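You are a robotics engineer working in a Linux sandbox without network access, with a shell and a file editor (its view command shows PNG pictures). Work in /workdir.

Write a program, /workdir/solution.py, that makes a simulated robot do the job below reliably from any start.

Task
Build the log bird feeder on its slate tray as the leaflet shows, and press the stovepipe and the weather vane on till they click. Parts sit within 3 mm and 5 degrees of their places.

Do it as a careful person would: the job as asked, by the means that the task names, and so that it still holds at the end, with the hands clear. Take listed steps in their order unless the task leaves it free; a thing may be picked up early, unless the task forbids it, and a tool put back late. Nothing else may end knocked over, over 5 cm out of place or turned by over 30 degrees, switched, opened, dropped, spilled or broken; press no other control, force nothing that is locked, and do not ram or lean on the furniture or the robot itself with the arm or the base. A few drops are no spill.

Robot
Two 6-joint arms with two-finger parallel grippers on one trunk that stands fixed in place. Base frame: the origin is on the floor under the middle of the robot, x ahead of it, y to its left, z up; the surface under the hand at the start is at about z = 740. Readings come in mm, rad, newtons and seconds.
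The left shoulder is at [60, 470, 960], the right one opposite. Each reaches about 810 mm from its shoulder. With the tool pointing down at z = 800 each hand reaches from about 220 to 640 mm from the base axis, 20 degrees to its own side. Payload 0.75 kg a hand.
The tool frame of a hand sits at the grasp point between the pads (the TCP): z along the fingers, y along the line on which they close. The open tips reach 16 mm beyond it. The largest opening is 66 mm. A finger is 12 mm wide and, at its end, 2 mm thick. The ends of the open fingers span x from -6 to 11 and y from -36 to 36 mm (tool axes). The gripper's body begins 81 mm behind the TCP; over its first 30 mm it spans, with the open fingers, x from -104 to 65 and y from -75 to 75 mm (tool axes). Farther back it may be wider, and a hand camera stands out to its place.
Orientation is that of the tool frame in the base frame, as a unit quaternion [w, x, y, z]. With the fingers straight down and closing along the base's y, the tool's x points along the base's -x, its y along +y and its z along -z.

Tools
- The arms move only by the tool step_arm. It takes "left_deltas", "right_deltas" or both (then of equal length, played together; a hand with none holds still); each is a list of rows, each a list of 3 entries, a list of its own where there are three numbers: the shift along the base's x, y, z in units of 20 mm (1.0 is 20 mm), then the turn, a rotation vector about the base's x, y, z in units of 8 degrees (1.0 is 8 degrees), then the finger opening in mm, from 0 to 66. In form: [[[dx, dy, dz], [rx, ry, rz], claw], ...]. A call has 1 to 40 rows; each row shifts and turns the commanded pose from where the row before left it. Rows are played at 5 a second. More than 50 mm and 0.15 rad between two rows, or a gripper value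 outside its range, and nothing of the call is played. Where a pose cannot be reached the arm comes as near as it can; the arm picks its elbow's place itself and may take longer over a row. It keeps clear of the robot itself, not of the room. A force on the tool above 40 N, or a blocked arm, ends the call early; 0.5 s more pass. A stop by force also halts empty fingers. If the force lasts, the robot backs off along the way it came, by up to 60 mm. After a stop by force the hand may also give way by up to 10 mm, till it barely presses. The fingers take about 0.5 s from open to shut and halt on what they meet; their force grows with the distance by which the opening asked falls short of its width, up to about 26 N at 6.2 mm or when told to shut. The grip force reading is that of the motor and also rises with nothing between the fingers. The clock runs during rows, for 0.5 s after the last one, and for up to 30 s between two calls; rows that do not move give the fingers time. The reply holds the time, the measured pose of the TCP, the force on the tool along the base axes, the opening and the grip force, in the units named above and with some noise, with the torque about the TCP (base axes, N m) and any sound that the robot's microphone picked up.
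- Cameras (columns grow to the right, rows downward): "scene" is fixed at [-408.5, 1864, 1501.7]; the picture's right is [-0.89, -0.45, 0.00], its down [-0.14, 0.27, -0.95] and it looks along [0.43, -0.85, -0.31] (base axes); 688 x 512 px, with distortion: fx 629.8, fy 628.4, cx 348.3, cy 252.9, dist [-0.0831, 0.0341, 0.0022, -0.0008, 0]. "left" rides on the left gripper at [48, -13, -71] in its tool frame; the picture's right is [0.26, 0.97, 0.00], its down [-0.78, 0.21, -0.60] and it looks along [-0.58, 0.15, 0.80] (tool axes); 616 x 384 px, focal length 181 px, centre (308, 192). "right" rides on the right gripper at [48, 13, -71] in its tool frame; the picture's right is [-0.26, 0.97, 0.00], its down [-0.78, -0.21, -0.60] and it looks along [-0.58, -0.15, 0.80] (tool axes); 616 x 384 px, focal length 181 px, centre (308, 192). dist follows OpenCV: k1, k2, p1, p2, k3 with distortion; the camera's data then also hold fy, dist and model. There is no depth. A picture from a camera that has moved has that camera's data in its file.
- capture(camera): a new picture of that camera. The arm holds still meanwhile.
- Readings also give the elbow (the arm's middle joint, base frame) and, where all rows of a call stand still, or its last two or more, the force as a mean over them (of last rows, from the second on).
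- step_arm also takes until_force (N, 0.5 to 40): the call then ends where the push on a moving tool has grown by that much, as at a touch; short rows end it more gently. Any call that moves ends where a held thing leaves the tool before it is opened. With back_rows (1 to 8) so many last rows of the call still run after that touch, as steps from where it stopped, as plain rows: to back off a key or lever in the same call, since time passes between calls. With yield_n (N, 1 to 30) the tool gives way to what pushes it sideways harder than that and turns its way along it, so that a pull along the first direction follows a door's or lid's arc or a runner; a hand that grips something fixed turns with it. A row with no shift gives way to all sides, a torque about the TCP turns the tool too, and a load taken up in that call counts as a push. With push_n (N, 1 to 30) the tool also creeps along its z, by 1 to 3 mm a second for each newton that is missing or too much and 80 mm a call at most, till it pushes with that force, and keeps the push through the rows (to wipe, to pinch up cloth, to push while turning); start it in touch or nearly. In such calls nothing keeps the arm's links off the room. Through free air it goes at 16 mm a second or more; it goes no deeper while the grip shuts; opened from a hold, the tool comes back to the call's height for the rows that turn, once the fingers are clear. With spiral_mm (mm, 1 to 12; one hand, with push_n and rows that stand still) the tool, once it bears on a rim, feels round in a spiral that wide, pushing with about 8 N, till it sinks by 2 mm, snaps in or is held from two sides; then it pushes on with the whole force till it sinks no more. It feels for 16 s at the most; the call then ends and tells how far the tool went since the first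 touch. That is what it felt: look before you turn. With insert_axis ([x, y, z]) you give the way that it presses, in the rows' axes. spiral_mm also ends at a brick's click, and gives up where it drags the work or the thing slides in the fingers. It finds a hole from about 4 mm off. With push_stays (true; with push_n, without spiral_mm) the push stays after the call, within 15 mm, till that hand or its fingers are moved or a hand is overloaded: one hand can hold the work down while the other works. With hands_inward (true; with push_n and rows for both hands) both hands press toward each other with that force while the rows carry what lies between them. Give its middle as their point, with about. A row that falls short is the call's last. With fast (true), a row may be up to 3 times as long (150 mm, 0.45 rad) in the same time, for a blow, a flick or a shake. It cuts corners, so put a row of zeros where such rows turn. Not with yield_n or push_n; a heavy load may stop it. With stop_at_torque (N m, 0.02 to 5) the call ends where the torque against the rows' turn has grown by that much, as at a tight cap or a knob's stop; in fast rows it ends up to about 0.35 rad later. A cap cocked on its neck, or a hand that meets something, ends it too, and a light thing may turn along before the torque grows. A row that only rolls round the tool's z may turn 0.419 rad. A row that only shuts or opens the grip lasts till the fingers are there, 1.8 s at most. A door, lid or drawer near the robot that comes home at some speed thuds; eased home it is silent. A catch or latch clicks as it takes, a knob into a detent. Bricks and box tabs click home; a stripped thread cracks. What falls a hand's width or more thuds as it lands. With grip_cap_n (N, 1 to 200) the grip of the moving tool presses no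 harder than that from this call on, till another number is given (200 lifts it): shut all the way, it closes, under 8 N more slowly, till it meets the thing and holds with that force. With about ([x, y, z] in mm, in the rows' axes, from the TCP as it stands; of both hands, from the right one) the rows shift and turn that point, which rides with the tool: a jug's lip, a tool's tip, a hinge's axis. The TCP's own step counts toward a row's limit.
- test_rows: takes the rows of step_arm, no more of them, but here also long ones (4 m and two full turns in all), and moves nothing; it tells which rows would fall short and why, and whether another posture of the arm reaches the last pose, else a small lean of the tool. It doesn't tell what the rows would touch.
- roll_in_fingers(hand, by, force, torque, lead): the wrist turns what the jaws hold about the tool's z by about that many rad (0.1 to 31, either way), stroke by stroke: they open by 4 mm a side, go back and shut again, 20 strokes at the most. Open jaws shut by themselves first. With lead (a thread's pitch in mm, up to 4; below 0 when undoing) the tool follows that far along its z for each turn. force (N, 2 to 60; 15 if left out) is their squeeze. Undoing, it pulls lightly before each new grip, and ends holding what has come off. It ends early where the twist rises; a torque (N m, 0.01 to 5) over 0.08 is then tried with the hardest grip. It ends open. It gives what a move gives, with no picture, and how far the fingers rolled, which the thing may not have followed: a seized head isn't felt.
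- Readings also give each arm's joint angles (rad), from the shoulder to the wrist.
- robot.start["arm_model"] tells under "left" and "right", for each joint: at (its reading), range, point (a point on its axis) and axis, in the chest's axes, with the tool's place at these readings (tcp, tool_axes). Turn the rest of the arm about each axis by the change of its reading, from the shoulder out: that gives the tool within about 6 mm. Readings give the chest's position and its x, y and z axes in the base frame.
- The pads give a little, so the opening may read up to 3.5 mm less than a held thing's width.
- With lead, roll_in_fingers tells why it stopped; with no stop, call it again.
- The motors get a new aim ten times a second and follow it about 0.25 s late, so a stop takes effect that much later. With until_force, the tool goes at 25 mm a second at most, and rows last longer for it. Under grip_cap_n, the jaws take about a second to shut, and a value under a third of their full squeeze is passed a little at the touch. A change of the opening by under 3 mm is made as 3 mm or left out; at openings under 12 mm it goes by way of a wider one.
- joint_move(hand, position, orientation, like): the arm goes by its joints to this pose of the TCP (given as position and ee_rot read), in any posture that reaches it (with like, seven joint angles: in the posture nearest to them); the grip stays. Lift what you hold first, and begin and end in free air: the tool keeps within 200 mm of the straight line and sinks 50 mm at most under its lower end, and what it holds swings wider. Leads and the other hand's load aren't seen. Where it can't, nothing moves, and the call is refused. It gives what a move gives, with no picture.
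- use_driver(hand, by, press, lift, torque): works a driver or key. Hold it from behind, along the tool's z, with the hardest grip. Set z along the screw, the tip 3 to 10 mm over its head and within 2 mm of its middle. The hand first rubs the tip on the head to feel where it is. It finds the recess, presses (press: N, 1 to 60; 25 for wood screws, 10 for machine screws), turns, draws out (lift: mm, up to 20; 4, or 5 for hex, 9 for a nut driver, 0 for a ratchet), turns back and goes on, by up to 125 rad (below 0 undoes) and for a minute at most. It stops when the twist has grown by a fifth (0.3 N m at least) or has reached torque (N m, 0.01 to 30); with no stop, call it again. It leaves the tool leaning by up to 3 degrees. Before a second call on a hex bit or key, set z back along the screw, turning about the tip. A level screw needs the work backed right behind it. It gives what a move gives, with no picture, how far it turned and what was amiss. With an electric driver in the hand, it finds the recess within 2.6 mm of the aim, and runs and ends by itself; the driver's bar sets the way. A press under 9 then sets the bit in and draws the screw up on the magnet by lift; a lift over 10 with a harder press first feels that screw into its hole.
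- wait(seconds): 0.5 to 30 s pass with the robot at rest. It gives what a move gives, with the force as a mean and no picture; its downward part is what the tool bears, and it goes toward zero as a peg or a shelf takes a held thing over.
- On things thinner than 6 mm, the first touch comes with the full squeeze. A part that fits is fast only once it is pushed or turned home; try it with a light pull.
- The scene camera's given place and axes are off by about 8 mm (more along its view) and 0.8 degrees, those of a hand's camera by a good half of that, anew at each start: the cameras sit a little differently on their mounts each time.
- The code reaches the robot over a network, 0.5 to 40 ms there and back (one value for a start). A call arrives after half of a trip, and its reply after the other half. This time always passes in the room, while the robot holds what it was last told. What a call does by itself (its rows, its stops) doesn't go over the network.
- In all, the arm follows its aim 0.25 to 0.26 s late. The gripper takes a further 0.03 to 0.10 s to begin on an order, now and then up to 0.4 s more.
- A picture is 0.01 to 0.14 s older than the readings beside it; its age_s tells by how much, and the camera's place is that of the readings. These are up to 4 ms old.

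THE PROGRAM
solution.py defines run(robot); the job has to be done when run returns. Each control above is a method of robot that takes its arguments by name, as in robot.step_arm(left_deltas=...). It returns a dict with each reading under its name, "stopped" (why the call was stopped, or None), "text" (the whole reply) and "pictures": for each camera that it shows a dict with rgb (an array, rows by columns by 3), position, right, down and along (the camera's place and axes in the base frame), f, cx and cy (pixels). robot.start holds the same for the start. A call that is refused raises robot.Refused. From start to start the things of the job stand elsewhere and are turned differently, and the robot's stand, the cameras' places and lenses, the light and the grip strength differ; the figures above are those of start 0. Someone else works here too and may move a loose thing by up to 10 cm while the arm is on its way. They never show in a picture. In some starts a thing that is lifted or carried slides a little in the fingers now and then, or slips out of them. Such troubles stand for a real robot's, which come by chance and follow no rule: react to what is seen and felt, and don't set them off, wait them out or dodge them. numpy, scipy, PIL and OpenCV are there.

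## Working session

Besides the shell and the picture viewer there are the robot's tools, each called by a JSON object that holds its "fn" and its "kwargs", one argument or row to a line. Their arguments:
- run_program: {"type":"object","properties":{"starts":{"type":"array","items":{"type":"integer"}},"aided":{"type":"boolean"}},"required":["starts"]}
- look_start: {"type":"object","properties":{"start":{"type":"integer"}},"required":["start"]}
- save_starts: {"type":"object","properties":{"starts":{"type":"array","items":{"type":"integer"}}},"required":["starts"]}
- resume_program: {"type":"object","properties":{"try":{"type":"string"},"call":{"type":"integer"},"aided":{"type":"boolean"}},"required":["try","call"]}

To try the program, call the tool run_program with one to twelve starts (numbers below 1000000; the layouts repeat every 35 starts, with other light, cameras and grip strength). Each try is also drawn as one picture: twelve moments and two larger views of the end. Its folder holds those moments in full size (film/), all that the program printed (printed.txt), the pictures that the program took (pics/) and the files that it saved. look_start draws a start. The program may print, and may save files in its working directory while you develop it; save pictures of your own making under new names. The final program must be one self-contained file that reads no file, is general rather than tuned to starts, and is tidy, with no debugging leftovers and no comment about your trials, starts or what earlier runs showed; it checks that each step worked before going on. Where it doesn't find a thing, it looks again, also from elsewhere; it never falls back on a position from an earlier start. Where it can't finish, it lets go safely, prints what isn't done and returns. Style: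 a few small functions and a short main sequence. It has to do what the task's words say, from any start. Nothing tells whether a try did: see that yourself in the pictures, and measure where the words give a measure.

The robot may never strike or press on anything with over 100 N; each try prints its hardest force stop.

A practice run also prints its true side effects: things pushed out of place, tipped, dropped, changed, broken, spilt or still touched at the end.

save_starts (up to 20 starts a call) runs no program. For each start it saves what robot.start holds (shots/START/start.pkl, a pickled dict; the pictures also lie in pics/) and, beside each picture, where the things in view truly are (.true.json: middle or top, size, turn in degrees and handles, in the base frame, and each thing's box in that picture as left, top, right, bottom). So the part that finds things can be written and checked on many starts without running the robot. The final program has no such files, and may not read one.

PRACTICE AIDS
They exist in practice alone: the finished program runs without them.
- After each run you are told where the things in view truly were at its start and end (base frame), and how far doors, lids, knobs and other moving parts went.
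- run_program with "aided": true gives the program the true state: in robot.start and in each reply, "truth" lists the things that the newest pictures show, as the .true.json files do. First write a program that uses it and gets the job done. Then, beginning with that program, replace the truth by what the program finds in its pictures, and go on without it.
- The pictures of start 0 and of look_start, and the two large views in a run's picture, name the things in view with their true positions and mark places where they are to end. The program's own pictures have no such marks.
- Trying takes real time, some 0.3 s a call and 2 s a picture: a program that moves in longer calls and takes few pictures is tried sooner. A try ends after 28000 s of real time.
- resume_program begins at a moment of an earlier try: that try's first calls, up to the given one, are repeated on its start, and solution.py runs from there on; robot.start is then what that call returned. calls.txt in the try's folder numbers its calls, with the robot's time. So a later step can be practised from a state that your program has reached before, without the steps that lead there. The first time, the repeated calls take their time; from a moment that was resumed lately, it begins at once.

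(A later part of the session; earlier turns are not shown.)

View /tmp/a.png

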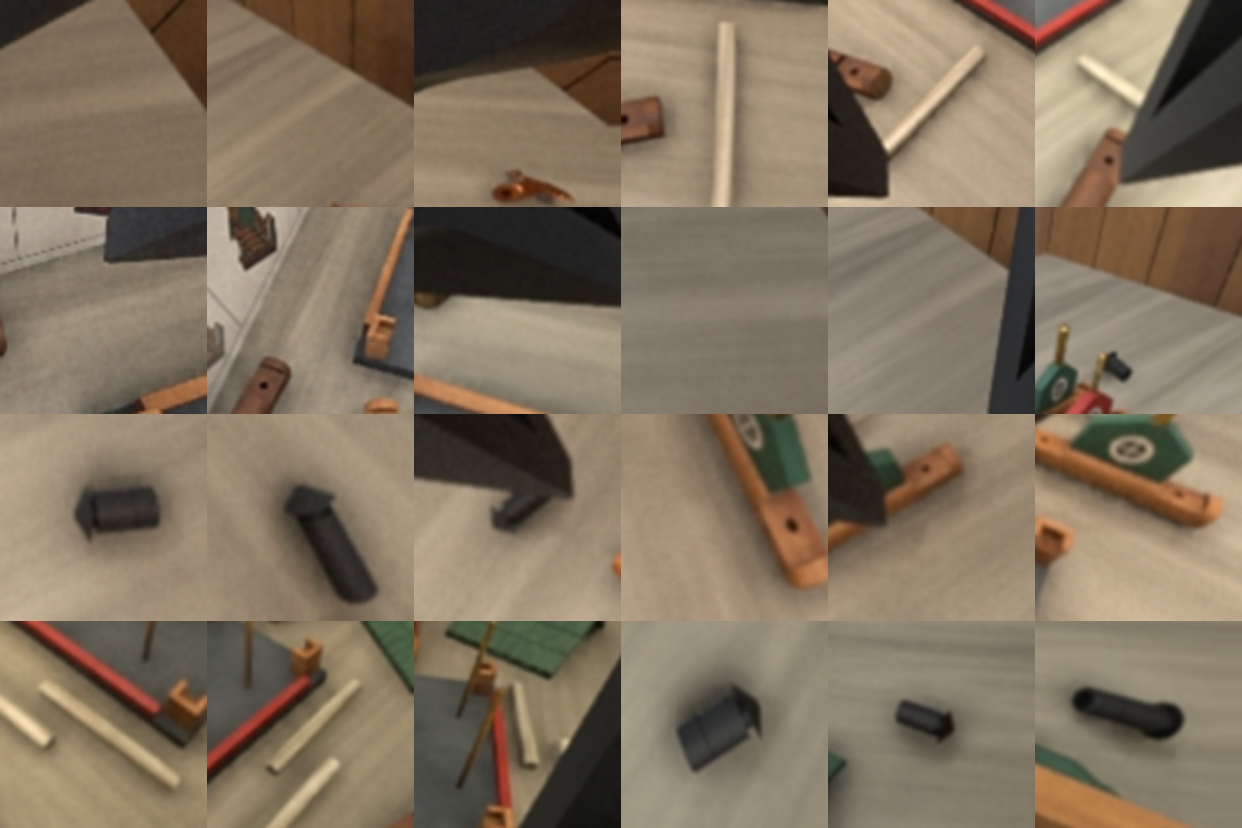

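```bash
cd /workdir; ls; ls runs | tail -30; wc -l dev/src/*.py; cat dev/src/00_head.py dev/src/10_geometry.py dev/src/15_parts.py
```

```text
dev
pics
runs
shots
solution.py
start0
006_start15
008_start190
009_start190
010_start0
010_start37
010_start52
011_start0
011_start37
011_start52
012_start0
013_start0
014_start0
015_start0
016_start0
016_start15
017_start10
017_start13
017_start16
017_start2
017_start21
017_start3
017_start30
017_start7
018_start0
019_start0
020_start0
020_start10
020_start15
020_start3
021_start1
   33 dev/src/00_head.py
  136 dev/src/10_geometry.py
   94 dev/src/15_parts.py
  150 dev/src/20_vision.py
  158 dev/src/25_search.py
  245 dev/src/30_arm.py
   71 dev/src/40_setup.py
  101 dev/src/45_site.py
  169 dev/src/50_plan.py
  207 dev/src/60_handle.py
 1364 total
from collections import Counter
from functools import cache, cached_property
from itertools import product

import cv2
import numpy as np
from numpy.linalg import inv, norm
from scipy.ndimage import distance_transform_edt, maximum_filter1d
from scipy.optimize import least_squares
from scipy.spatial import ConvexHull
from scipy.spatial.transform import Rotation

TABLE = 740.0

# Ranges of log(red / green), log(blue / green) and log(green), each relative to the table's colour.
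COLOURS = {
    'table': [(-0.08, 0.06), (-0.08, 0.10), (-1.6, 0.8)],
    'pine': [(0.15, 0.55), (-0.70, -0.18), (-1.6, 0.5)],
    'walnut': [(0.15, 0.50), (-0.30, 0.02), (-2.0, 0.0)],
    'grain': [(0.03, 0.25), (-0.50, -0.10), (-1.8, 0.0)],
    'birch': [(-0.08, 0.06), (-0.12, 0.10), (-0.8, 1.0)],
    'slate': [(-0.22, -0.06), (0.10, 0.28), (-1.8, 0.0)],
    'red': [(0.45, 1.30), (-0.20, 0.18), (-2.2, -0.1)],
    'green': [(-0.80, -0.22), (-0.25, 0.15), (-2.2, 0.1)],
    'brass': [(-0.05, 0.45), (-1.30, -0.15), (-1.8, 0.9)],
    'copper': [(0.28, 1.00), (-1.20, -0.25), (-1.8, 0.6)],
    'black': [(-0.25, 0.05), (-0.02, 0.32), (-3.5, -0.6)],
    'ink': [(-0.40, 0.60), (-0.60, 0.25), (-3.0, -0.4)],
    'hole': [(-0.20, 0.80), (-0.90, 0.25), (-4.0, -0.45)],
    'finger': [(-0.25, 0.15), (-0.10, 0.35), (-3.5, -0.4)],
}
MATERIAL = {name: index for index, name in enumerate(COLOURS)}
PALETTE = np.array(list(COLOURS.values()), np.float32)
# ---------------------------------------------------------------- poses

X, Y, Z = np.eye(3)
DOWNWARD = np.diag([-1.0, 1.0, -1.0])


def pose(position=(0, 0, 0), rotation=np.eye(3)):
    result = np.eye(4)
    result[:3, :3], result[:3, 3] = rotation, position
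    return result


def turn(vector):
    """The rotation matrix of a rotation vector."""
    return cv2.Rodrigues(np.array(vector, float))[0]


def spin(axis, degrees):
    return turn(axis * np.radians(degrees))


def turn_vector(rotation):
    return Rotation.from_matrix(rotation).as_rotvec()


def shifted(frame, offset):
    return pose(offset) @ frame


def raised(frame, height):
    return shifted(frame, (0, 0, height))


def moved(frame, points):
    return points @ frame[:3, :3].T + frame[:3, 3]


def unit(vectors):
    return vectors / (norm(vectors, axis=-1, keepdims=True) + 1e-12)


def between(start, end, step):
    """Poses on the straight way from start to end, about step millimetres apart; a radian counts as 150."""
    shift, twist = end[:3, 3] - start[:3, 3], turn_vector(end[:3, :3] @ start[:3, :3].T)
    shares = np.linspace(0, 1, int(max(norm(shift), 150 * norm(twist)) / step) + 2)[1:]
    return np.array([pose(start[:3, 3] + share * shift, turn(share * twist) @ start[:3, :3]) for share in shares])


def misfit(frame, place):
    """How a frame lies off its place, along and about the place's axes, in millimetres and degrees."""
    relative = inv(place) @ frame
    return np.concatenate([relative[:3, 3], np.degrees(turn_vector(relative[:3, :3]))])


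def heading(frame):
    """The direction of a frame's x axis on the table, in degrees."""
    return np.degrees(np.arctan2(frame[1, 0], frame[0, 0]))


# ---------------------------------------------------------------- shapes

class Shape:
    """A rigid thing made of convex solids, each given as (material, corner points)."""

    def __init__(self, solids):
        self.materials = np.array([MATERIAL[name] for name, _ in solids])
        self.corners = np.vstack([points for _, points in solids])
        self.middles = np.array([np.mean(points, axis=0) for _, points in solids])
        planes, ends, sides, owners, first = [], [], [], [], 0
        for index, (_, points) in enumerate(solids):
            hull = ConvexHull(points)
            planes.append(np.unique(hull.equations.round(5) + 0.0, axis=0))
            normals = hull.equations[:, :3]
            for face, corner in np.argwhere(hull.neighbors > np.arange(len(normals))[:, None]):
                pair = normals[[face, hull.neighbors[face, corner]]]
                if pair[0] @ pair[1] < 0.9999:
                    ends.append(first + np.delete(hull.simplices[face], corner))
                    sides.append(pair)
                    owners.append(index)
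            first += len(points)
        self.ends, self.sides, self.owners = np.array(ends), np.array(sides), np.array(owners)
        self.planes = np.vstack(planes).astype(np.float32)
        self.starts = np.cumsum([0] + [len(group) for group in planes[:-1]])
        self.low, self.high = self.corners.min(axis=0), self.corners.max(axis=0)
        self.filling = np.vstack([lattice(*zip(points.min(axis=0), points.max(axis=0)), 25) for _, points in solids])

    def hit(self, eye, rays):
        """How far along each ray from the eye the shape is met, and the material there."""
        depth, material = np.full(len(rays), np.inf), np.zeros(len(rays), int)
        with np.errstate(all='ignore'):
            slabs = (np.array([self.low, self.high]) - eye)[:, None] / rays
            near = slabs.min(axis=0).max(axis=1) <= slabs.max(axis=0).min(axis=1)
            if near.any():
                slope = rays[near].astype(np.float32) @ self.planes[:, :3].T
                reach = -(self.planes @ np.append(eye, 1).astype(np.float32)) / slope
                enter = np.maximum.reduceat(np.where(slope < 0, reach, -np.inf), self.starts, axis=1)
                leave = np.minimum.reduceat(np.where(slope >= 0, reach, np.inf), self.starts, axis=1)
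                enter[(enter > leave) | (enter < 0)] = np.inf
                depth[near], material[near] = enter.min(axis=1), self.materials[enter.argmin(axis=1)]
        return depth, material * np.isfinite(depth)


def box(x, y, z):
    return np.array([(a, b, c) for a in x for b in y for c in z], float)


def lattice(x, y, z, step):
    """Points about step apart that fill a box."""
    return box(*(np.linspace(low, high, int((high - low) / step + 1.7)) for low, high in (x, y, z)))


def both(half):
    return -half, half


def lathe(profile, x=0.0, y=0.0, sides=16):
    """The points of a solid of revolution about an upright axis, from (z, radius) pairs."""
    angles = np.arange(sides) * 2 * np.pi / sides
    return np.array([(x + r * np.cos(a), y + r * np.sin(a), z) for z, r in profile for a in angles])


def rod(profile, squareness, sides=24):
    """The points of a rod along x with a rounded square section, from (x, half width) pairs."""
    angles = np.arange(sides) * 2 * np.pi / sides
    ring = np.column_stack([np.cos(angles), np.sin(angles)])
    ring /= norm(ring, squareness, axis=1, keepdims=True)
    return np.array([(x, *(half * point)) for x, half in profile for point in ring])


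def plate(outline, thickness):
    """The points of a flat plate in the x-z plane."""
    return np.array([(x, y, z) for x, z in outline for y in both(thickness / 2)], float)


def disc(x, z, radius):
    return 'hole', lathe([(z - 0.05, radius), (z + 0.05, radius)], x)
# ---------------------------------------------------------------- the parts, as measured

def log_solids(wood, hole):
    """A notched log along x with a hole on either side of its middle."""
    core = rod([(-hole - 14, 11.8), (hole + 14, 11.8)], 2.7)
    core[:, 2] = np.where(abs(core[:, 2]) > 5.5, np.sign(core[:, 2]) * 6, core[:, 2])
    solids = [(wood, core), (wood, rod([(14 - hole, 11.8), (hole - 14, 11.8)], 2.7))]
    for end in (1, -1):
        solids.append((wood, rod([(end * (hole + x), r) for x, r in [(14, 11.8), (21, 11.8), (22, 10.8)]], 2.7)))
        solids.append(('grain', rod([(end * (hole + x), 10.5) for x in (22, 22.05)], 2.7)))
        solids.append(disc(end * hole, 6, 3.4))
    return solids


def gable_solids(paint, pin):
    face = [(-30, 8), (30, 8), (30, 38.5), (7, 53), (-7, 53), (-30, 38.5)]
    spike = lathe([(53, pin), (85.5, pin), (87, pin - 1)])
    return log_solids('pine', 45) + [(paint, plate(face, 11.8)), ('brass', spike)]


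def roof_solids():
    """The origin is on top of the ridge beam, and x runs from the small hole to the large one."""
    slope = [(12, -20.6), (73, -61.7), (69.5, -66), (12, -26.6)]
    solids = [('pine', box(both(66), both(12), (-22, 0))), disc(-35, 0, 4.3), disc(35, 0, 6.25)]
    return solids + [('green', np.array([(x, side * y, z) for x in both(66) for y, z in slope])) for side in (1, -1)]


def vane_solids():
    """The origin is at the mouth of the socket, and x points to the fish's head."""
    body = [(19.3, 37.2), (11.6, 43), (-0.3, 44.7), (-12.8, 37.2), (-0.8, 29.6), (12.1, 31.4)]
    tail = [(-12.3, 37.2), (-20.6, 43.4), (-20.6, 29.6)]
    solids = lathe([(0, 8), (17.7, 8)]), lathe([(17.7, 1.9), (30.6, 1.9)], sides=8), plate(body, 1.6), plate(tail, 1.6)
    return [('copper', points) for points in solids]


def pipe_solids():
    profiles = [(0, 9), (30.5, 9)], [(30.5, 6), (33.4, 6)], [(33.4, 13), (34, 13), (42.5, 0.5)]
    return [('black', lathe(profile)) for profile in profiles]


def tray_solids():
    """The origin is on top of the slate, and x points away from the red rail."""
    solids = [('slate', box(both(72), both(105), (-11.5, 0))), ('black', box(both(30), both(60), (-14, -11.5))),
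              ('red', box((-72, -64), both(80), (0, 8))), ('pine', box((66, 72), both(80), (0, 8)))]
    cradle = [box((48, 64), (82, 104), (0, 16)), box((59, 64), (82, 104), (16, 24.5)),
              box((48, 59), (82, 86), (16, 24.5)), box((48, 59), (100, 104), (16, 24.5))]
    for x, y in [(1, 1), (1, -1), (-1, 1), (-1, -1)]:
        solids.append(('brass', lathe([(0, 2.5), (91.5, 2.5), (93.3, 1)], 35 * x, 45 * y)))
        solids += [('pine', block * (x, y, 1)) for block in cradle]
    return solids


def leaflet_solids():
    """The leaning card, known by its picture of the feeder from above; the origin is on its bottom edge."""
    printed = [('green', 0.6, (7, 36), (15, 77)), ('green', 0.6, (-36, -7), (15, 77)), ('pine', 0.6, (-7, 7), (15, 77)),
               ('ink', 0.3, both(51), (11, 81)), ('table', 0.0, (-91, 329), (0, 297))]
    return [(colour, box((-raised, 1), across, up) @ spin(Y, 30).T) for colour, raised, across, up in printed]


SHAPES = {name: Shape(solids) for name, solids in {
    'tray': tray_solids(),
    'leaflet': leaflet_solids(),
    'perch': [('birch', rod([(-58, 5.3), (-57.3, 6), (57.3, 6), (58, 5.3)], 2, 16))],
    'long log': log_solids('pine', 45),
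    'short log': log_solids('walnut', 35),
    'red gable': gable_solids('red', 3),
    'green gable': gable_solids('green', 5),
    'roof': roof_solids(),
    'vane': vane_solids(),
    'pipe': pipe_solids(),
}.items()}

KIT = Counter({'leaflet': 1, 'roof': 1, 'red gable': 1, 'green gable': 1, 'long log': 6, 'short log': 6, 'perch': 2,
               'pipe': 1, 'vane': 1})
REVERSIBLE = 'perch', 'long log', 'short log', 'red gable', 'green gable'
RESTS = {name: [np.eye(3)] for name in SHAPES}
RESTS['pipe'] = [spin(Y, 83)]
RESTS['vane'] += [spin(X, 90) @ spin(Z, roll) for roll in (0, 180, -16, 16, 164, 196)]


def leaflet_steps():
    """The parts in the leaflet's order, each with its place on the tray and how far it slides down into it."""
    for y in both(93):
        yield 'perch', pose((0, y, 22)), 8.5
    for z in (12, 36, 60):
        for x in both(-35):
            yield 'long log', pose((x, 0, z), spin(Z, 90)), 99.3 - z
        for y in both(45):
            yield 'short log', pose((0, y, z + 12)), 87.3 - z
    yield 'green gable', pose((35, 0, 84), spin(Z, 90)), 15.3
    yield 'red gable', pose((-35, 0, 84), spin(Z, 90)), 15.3
    yield 'roof', pose((0, 0, 159)), 34
    yield 'pipe', pose((35, 0, 159)), 12
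    yield 'vane', pose((-35, 0, 159), spin(Z, 90)), 12
```

```bash
cd /workdir; cat dev/src/20_vision.py dev/src/25_search.py
```

```text
# ---------------------------------------------------------------- seeing

class View:
    """One picture of a hand camera, with the camera's pose as far as it is known."""

    def __init__(self, picture, camera, white, hand=()):
        self.rgb = cv2.GaussianBlur(picture['rgb'].astype(np.float32), (0, 0), 0.6)
        self.camera, self.white, self.hand = camera, white, hand
        self.focal, self.centre = picture['f'], np.array([picture['cx'], picture['cy']]) - 0.5

    def pixels(self, points):
        local = moved(inv(self.camera), points)
        return self.centre + self.focal * local[..., :2] / np.maximum(local[..., 2:], 1.0)

    def rays(self, pixels):
        flat = (pixels - self.centre) / self.focal
        return np.concatenate([flat, np.ones_like(flat[..., :1])], axis=-1) @ self.camera[:3, :3].T

    def on_level(self, pixels, height):
        rays, eye = self.rays(pixels), self.camera[:3, 3]
        return eye + rays * (height - eye[2]) / np.minimum(rays[..., 2:], -1e-3)

    def inside(self, pixels, margin=3):
        return np.all((pixels > margin) & (pixels < np.array(self.rgb.shape[1::-1]) - 1 - margin), axis=-1)

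    def colours(self, pixels):
        return cv2.remap(self.rgb, pixels.astype(np.float32), None, cv2.INTER_CUBIC, borderMode=cv2.BORDER_REPLICATE)

    def likeness(self, colours, material):
        """From 0 to 1: how well colours suit a material, judged against the table's colour."""
        red, green, blue = np.moveaxis(np.log((np.maximum(colours, 0) + 4) / (self.white + 4)), -1, 0)
        seen = np.stack([red - green, blue - green, green], axis=-1)
        beyond = np.maximum(PALETTE[material, :, 0] - seen, seen - PALETTE[material, :, 1]).clip(0)
        return np.exp(-0.5 * np.sum((beyond / (0.05, 0.05, 0.2)) ** 2, axis=-1))

    @cached_property
    def layers(self):
        """The likeness of every pixel to every material; -1 where the hand or the picture's rim is."""
        height, width = self.rgb.shape[:2]
        layers = np.stack([self.likeness(self.rgb, material) for material in MATERIAL.values()]).astype(np.float32)
        window = 2 * int(22 * self.focal / (self.camera[2, 3] - TABLE)) + 1
        around = cv2.medianBlur(self.rgb[..., 1].clip(0, 255).astype(np.uint8), window) + 4.0
        layers[MATERIAL['birch']] *= (np.log((self.rgb[..., 1] + 4) / around) / 0.08).clip(0, 1)
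        coarse = np.stack(np.meshgrid(np.arange(2, width, 4), np.arange(2, height, 4)), axis=-1)
        hand = np.isfinite(self.cast(coarse.reshape(-1, 2), [])[0]).reshape(coarse.shape[:2]).astype(np.uint8)
        layers[:, cv2.resize(cv2.dilate(hand, np.ones((3, 3))), (width, height)) > 0] = -1
        layers[:, [0, -1]] = layers[:, :, [0, -1]] = -1
        return layers.reshape(len(layers), -1)

    def cells(self, points):
        """Where points are seen, as indices into the layers."""
        height, width = self.rgb.shape[:2]
        x, y, z = (self.camera[:3, :3].T @ (points - self.camera[:3, 3]).reshape(-1, 3).T).astype(np.float32)
        scale = np.float32(self.focal) / np.maximum(z, 1)
        columns, rows = (x * scale + float(self.centre[0] + 0.5)).clip(0, width - 1), (y * scale + float(self.centre[1] + 0.5)).clip(0, height - 1)
        return (rows.astype(int) * width + columns.astype(int)).reshape(points.shape[:-1])

    def cast(self, pixels, things, hand=True):
        """For each pixel: the depth, material and index of the first of the things (or the hand) on its ray."""
        rays, eye = self.rays(pixels), self.camera[:3, 3]
        depth, material, which = np.full(len(rays), np.inf), np.zeros(len(rays), int), np.full(len(rays), -1)
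        for index, (shape, frame) in enumerate([*things, *((s, self.camera @ f) for s, f in self.hand if hand)]):
            there, stuff = shape.hit((eye - frame[:3, 3]) @ frame[:3, :3], rays @ frame[:3, :3])
            nearer = there < depth
            depth[nearer], material[nearer], which[nearer] = there[nearer], stuff[nearer], index
        return depth, material, which


def outline(view, shape, frame, spacing):
    """Points on the silhouettes of a shape's solids, with their outward normals in the picture and materials."""
    eye = moved(inv(frame), view.camera[:3, 3])
    ends = shape.corners[shape.ends]
    facing = np.einsum('ijk,ik->ij', shape.sides, eye - ends[:, 0]) > 0
    edges = np.flatnonzero(facing[:, 0] != facing[:, 1])
    length = norm(np.diff(view.pixels(moved(frame, ends[edges])), axis=1)[:, 0], axis=1)
    count = np.ceil(length.clip(0.1, 400) / spacing).astype(int)
    share = ((np.arange(count.sum()) - np.repeat(np.cumsum(count) - count, count) + 0.5) / np.repeat(count, count))[:, None]
    weight = np.repeat(np.minimum(length / count / spacing, 1), count)
    edges = np.repeat(edges, count)
    start, end, owner = ends[edges, 0], ends[edges, 1], shape.owners[edges]
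    across = np.cross(start - eye, end - eye)
    across *= -np.sign(np.sum(across * (shape.middles[owner] - eye), axis=1, keepdims=True))
    normals = unit((across @ frame[:3, :3].T @ view.camera[:3, :3])[:, :2])
    return moved(frame, start + share * (end - start)), normals, shape.materials[owner], weight, shape.ends[edges], share


def visible_edges(view, things, others, spacing):
    """The outline points of things at which the picture should show a change of material."""
    parts = [outline(view, shape, frame, spacing) for shape, frame in things]
    owner = np.repeat(np.arange(len(parts)), [len(part[0]) for part in parts])
    points, normals, inner, weight, ends, share = (np.concatenate(column) for column in zip(*parts))
    pixels, distance = view.pixels(points), moved(inv(view.camera), points)[:, 2]
    keep = view.inside(pixels) & (distance > 15)
    points, normals, inner, weight, owner, pixels, distance, ends, share = (
        array[keep] for array in (points, normals, inner, weight, owner, pixels, distance, ends, share))
    probes = np.concatenate([pixels + normals * step for step in (-1.0, 0.15, 2.0)])
    depth, material, which = (array.reshape(3, -1) for array in view.cast(probes, [*things, *others]))
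    outer = material[2]
    keep = (which[0] == owner) & (material[0] == inner) & (depth[1] > distance - 0.8) & (material[1] == outer)
    keep &= (outer != inner) & (outer != MATERIAL['finger'])
    return points[keep], normals[keep], inner[keep], outer[keep], weight[keep], owner[keep], ends[keep], share[keep]


def edge_strengths(view, pixels, normals, inner, outer, reach):
    """Along each normal: where the picture has edges, and how well each suits the two materials."""
    steps = np.arange(-reach - 2.0, reach + 2.1, 0.5)
    line = pixels[:, None] + normals[:, None] * steps[:, None]
    along = normals[:, None, ::-1] * (1, -1)
    colours = (view.colours(line + 0.7 * along) + view.colours(line - 0.7 * along)) / 2
    slope = norm(colours[:, 2:] - colours[:, :-2], axis=2)
    before, here, after = slope[:, 2:-4], slope[:, 3:-3], slope[:, 4:-2]
    peak = (here > before) & (here >= after)
    offsets = steps[4:-4] + np.where(peak, 0.25 * (after - before) / (2 * here - before - after + 1e-6), 0)
    within, without = colours[:, 1:-7], colours[:, 7:-1]
    suits = view.likeness(within, inner[:, None]) * (0.25 + 0.75 * view.likeness(without, outer[:, None]))
    contrast = (here / (norm(colours[:, 4:-4], axis=2) + 50)) ** 2
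    return offsets, peak * suits * contrast / (contrast + 0.05 ** 2)


def align(view, things, others, pivot, spread, reaches=(8, 4, 2, 2), spacing=3.0):
    """Move things as one body till their outlines lie on the picture's edges.

    The motion is about the frame pivot; spread gives its expected size along and about that frame's axes
    (mm, degrees). Returns the motion and the share of the outline that was found, with all its directions
    counting alike.
    """
    stiffness = np.diag(1 / np.concatenate([spread[:3], np.radians(spread[3:])]) ** 2)
    twist, motion = np.zeros(6), np.eye(4)
    for reach in reaches:
        points, normals, inner, outer, weight, *_ = visible_edges(
            view, [(shape, motion @ frame) for shape, frame in things], others, spacing * (1 + (reach > 4)))
        if len(points) < 8:
            return motion, 0.0
        pixels, local = view.pixels(points), moved(inv(motion @ pivot), points)
        offsets, strength = edge_strengths(view, pixels, normals, inner, outer, reach)
        rows = np.arange(len(points))
        for width in np.geomspace(reach, max(reach / 5, 0.7), 6):
            seen = moved(inv(view.camera) @ motion @ pivot, local)
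            error = offsets - np.sum((view.pixels(moved(motion @ pivot, local)) - pixels) * normals, axis=1)[:, None]
            trust = strength / (1 + (error / width) ** 2) ** 2
            best = trust.argmax(axis=1)
            error, trust = error[rows, best], trust[rows, best] * weight
            pull = np.column_stack([normals, -np.sum(normals * seen[:, :2], axis=1) / seen[:, 2]])
            pull = pull * view.focal / seen[:, 2:] @ view.camera[:3, :3].T @ pivot[:3, :3]
            jacobian = np.hstack([pull, np.cross(local @ turn(twist[3:]).T, pull)])
            weighted = jacobian.T * trust / width ** 2
            twist += np.linalg.solve(weighted @ jacobian + stiffness, weighted @ error - stiffness @ twist)
            motion = pivot @ pose(twist[:3], turn(twist[3:])) @ inv(pivot)
    rarity = weight / (10 * (normals @ normals.T - 0.9).clip(0) @ weight + 3)
    return motion, np.average((strength[rows, best] > 0.12) & (abs(error) < 1.2), weights=rarity)
# ---------------------------------------------------------------- searching

GRID = np.arange(0, 1000, 2.0), np.arange(-900, 900, 2.0)
SIDEWAYS, UPWARD = (2, 4, 8, 14, 24), (-2, 0, 6, 13, 22)  # five margins of clearance, from tight to wide


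class Thing:
    """A shape somewhere in the room."""

    def __init__(self, name, frame):
        self.name, self.shape, self.frame = name, SHAPES[name], frame

    def __iter__(self):
        return iter((self.shape, self.frame))

    @property
    def heart(self):
        return moved(self.frame, self.shape.middles[0])

    def holds(self, points, margin):
        local = moved(inv(self.frame), points)
        return np.all((local > self.shape.low - margin) & (local < self.shape.high + margin), axis=-1)

    def at(self, frame):
        return Thing(self.name, frame)

    @cached_property
    def stamp(self):
        """The thing's window in the grid, and its heights there as widened by each margin."""
        corners = moved(self.frame, self.shape.corners)
        rows, columns = (slice(*np.searchsorted(axis, (c.min() - 28, c.max() + 28))) for axis, c in zip(GRID, corners.T))
        heights = from_above(self, GRID[0][rows], GRID[1][columns])[0].astype(np.float32)
        discs = (cv2.getStructuringElement(cv2.MORPH_ELLIPSE, (radius + 1,) * 2) for radius in SIDEWAYS)
        return np.s_[:, rows, columns], np.array([cv2.dilate(heights, kernel) for kernel in discs])


def resting(name, way=0):
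    """The pose of a part that lies on the table in one of its ways, with its first solid over the origin."""
    shape, rotation = SHAPES[name], RESTS[name][way]
    x, y, _ = rotation @ shape.middles[0]
    return pose((-x, -y, TABLE - (shape.corners @ rotation[2]).min()), rotation)


def way_of(thing):
    """Which of its ways of resting a part is nearest to."""
    return np.argmax([rotation[2] @ thing.frame[2, :3] for rotation in RESTS[thing.name]])


def from_above(thing, xs, ys):
    """The heights and materials of a thing over a grid."""
    eye = np.array([xs.mean() + 0.01, ys.mean() + 0.02, 20000])
    rays = np.stack(np.meshgrid(xs, ys, [TABLE], indexing='ij'), axis=-1).reshape(-1, 3) - eye
    depth, material = thing.shape.hit(moved(inv(thing.frame), eye), rays @ thing.frame[:3, :3])
    return (eye[2] + (TABLE - eye[2]) * depth.clip(0, 1)).reshape(len(xs), -1), material.reshape(len(xs), -1)


@cache
def pattern(name, way):
    """Points with their materials and weights: on a resting part as seen from above, and on a ring around it."""
    thing = Thing(name, resting(name, way))
    xs, ys = (np.arange(c.min() - 14, c.max() + 14) for c in moved(thing.frame, thing.shape.corners).T[:2])
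    height, material = from_above(thing, xs, ys)
    covered = material != MATERIAL['table']
    away, nearest = distance_transform_edt(~covered, return_indices=True)
    height, material = height[tuple(nearest)], material[tuple(nearest)]
    main = np.isin(material, np.flatnonzero(np.bincount(material[covered]) > 0.035 * covered.sum()))
    groups = []
    for mask, count in ((distance_transform_edt(covered) > 2.5, 60), ((away > 7) & (away < 11), 40)):
        i, j = np.random.default_rng(0).permutation(np.argwhere(mask & main))[:count].T
        weights = np.bincount(material[i, j])[material[i, j]] ** -0.5
        groups.append((np.column_stack([xs[i], ys[j], height[i, j]]), material[i, j], weights / weights.sum()))
    return groups


def guesses(view, name, way, others, centre, reach):
    """Likely places of a part in a picture near a centre, as (score, thing), each also turned end for end."""
    model = Thing(name, resting(name, way))
    span, eye = np.arange(-reach, reach + 1, 7 if name in ('tray', 'roof') else 3.5), view.camera[:3, 3]
    seeds = np.stack(np.meshgrid(centre[0] + span, centre[1] + span, model.heart[2:]), axis=-1).reshape(-1, 3)
    on_table = (seeds[:, 0] > 190) & (seeds[:, 0] < (900 if name == 'leaflet' else 795)) & (abs(seeds[:, 1]) < 700)
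    seeds = seeds[on_table & (view.layers[model.shape.materials[0], view.cells(seeds)] > 0.4)]
    seeds = seeds[view.cast(view.pixels(seeds), others)[0] > (seeds - eye) @ view.camera[:3, 2] - 5]
    if len(seeds) < 3:
        return []
    yaws, scores = np.arange(0, 180 if name in REVERSIBLE else 360, 10), []
    (core, stuff, weights), (ring, rim, shares) = pattern(name, way)
    for yaw in yaws:
        inside, around = (view.cells(seeds[:, None] * (1, 1, 0) + points @ spin(Z, yaw).T) for points in (core, ring))
        inside, alike, bare = view.layers[stuff, inside], view.layers[rim, around], view.layers[MATERIAL['table'], around]
        scores.append(inside.clip(0) @ weights / np.maximum((inside >= 0) @ weights, 0.8)
                      - (alike + 0.3 * (1 - bare)) * (alike >= 0) @ shares / np.maximum((alike >= 0) @ shares, 0.3))
    scores, result = np.array(scores), []

    def best_of(table):
        turned, seed = np.unravel_index(table.argmax(), table.shape)
        result.append((table.max(), Thing(name, pose(seeds[seed] * (1, 1, 0), spin(Z, yaws[turned])) @ model.frame)))
        return yaws[turned], result[-1][1].holds(seeds, 8)
    while scores.max() > 0.3 and len(result) < 12:
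        yaw, covered = best_of(scores)
        if name not in REVERSIBLE:
            best_of(scores * covered * (abs((yaws - yaw) % 360 - 180) < 35)[:, None])
        scores[:, covered] = 0
    return result


def agreement(view, thing, others):
    """How well the pixels that a thing should cover suit it, and which share of it is in sight."""
    corners = view.pixels(moved(thing.frame, thing.shape.corners)).clip(-300, 900)
    pixels = corners.min(axis=0) + np.ptp(corners, axis=0) * np.random.default_rng(0).random((900, 2))
    pixels = pixels[view.cast(pixels, [thing], hand=False)[1] != MATERIAL['table']]
    shown = pixels[view.inside(pixels)]
    _, material, which = view.cast(shown, [thing, *others])
    suits = view.layers[material, (shown + 0.5).astype(int) @ (1, view.rgb.shape[1])]
    suits, material = suits[(which == 0) & (suits >= 0)], material[(which == 0) & (suits >= 0)]
    if len(suits) < 5:
        return 0.0, 0.0
    means = np.bincount(material, suits)[material] / np.bincount(material)[material]
    return np.exp(np.log(0.05 + 0.95 * means).mean()), len(suits) / len(pixels)


def bareness(view, thing, others):
    """How much of the table is seen on the worst side of a thing, unless known things hide it."""
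    ring = moved(thing.frame @ inv(resting(thing.name, way_of(thing))), pattern(thing.name, way_of(thing))[1][0])
    ring[:, 2] = TABLE
    bare = view.layers[MATERIAL['table'], view.cells(ring)]
    bare[(bare < 0) | (view.cast(view.pixels(ring), [thing, *others])[2] >= 0)] = 1
    sides = (ring - thing.heart)[:, :2] @ [[1, 1, 0, -1], [0, 1, 1, 1]] > 0
    return min(bare[half].mean() for half in np.hstack([sides, ~sides]).T)


def fit(view, thing, others, spread=(5, 5, 2, 0.7, 0.7, 6), reaches=(20, 12, 8, 4, 2, 2), pivot=None):
    """A thing moved onto its outline in a picture, as (quality, thing)."""
    motion, found = align(view, [thing], others, pose(thing.heart) if pivot is None else pivot, spread, reaches)
    seen = thing.at(motion @ thing.frame)
    return found * agreement(view, seen, others)[0], seen


def find(views, name, others, count=1, centre=None, reach=300):
    """The best fits of a part in pictures, as (quality, thing)."""
    leads = [(score, thing, view) for view in views for way in range(len(RESTS[name]))
             for score, thing in guesses(view, name, way, others, view.camera[:3, 3] if centre is None else centre, reach)]
    fits = []
    for _, thing, view in sorted(leads, key=lambda lead: -lead[0]):
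        tries = sum(norm(thing.heart - other.heart) < 30 for _, other in fits)
        if len(fits) > 4 * count + 14 or tries > (2 if count > 2 else 5) or any(other.holds(thing.heart, 6) for other in others):
            continue
        motion, found = align(view, [thing], others, pose(thing.heart), (5, 5, 2, 0.5, 0.5, 8))
        thing = thing.at(motion @ thing.frame)
        witnesses = [view] + sorted(views, key=lambda other: norm(other.camera[:3, 3] - thing.heart))[:4] * (len(views) > 1)
        suits, shares = np.transpose([agreement(other, thing, others) for other in witnesses])
        if name in ('perch', 'pipe', 'vane'):
            found *= min(1, 0.15 + 1.25 * bareness(view, thing, others))
        fits.append((found * np.average(suits, weights=shares ** 2 + 1e-6) * (0.7 + 0.3 * shares[0]), thing))
    result = []
    for quality, thing in sorted(fits, key=lambda pair: -pair[0]):
        if quality > 0.2 and not any(other.holds(thing.heart, 6) for other in [*others, *(taken for _, taken in result)]):
            result.append((quality, thing))
    return result[:count]
```

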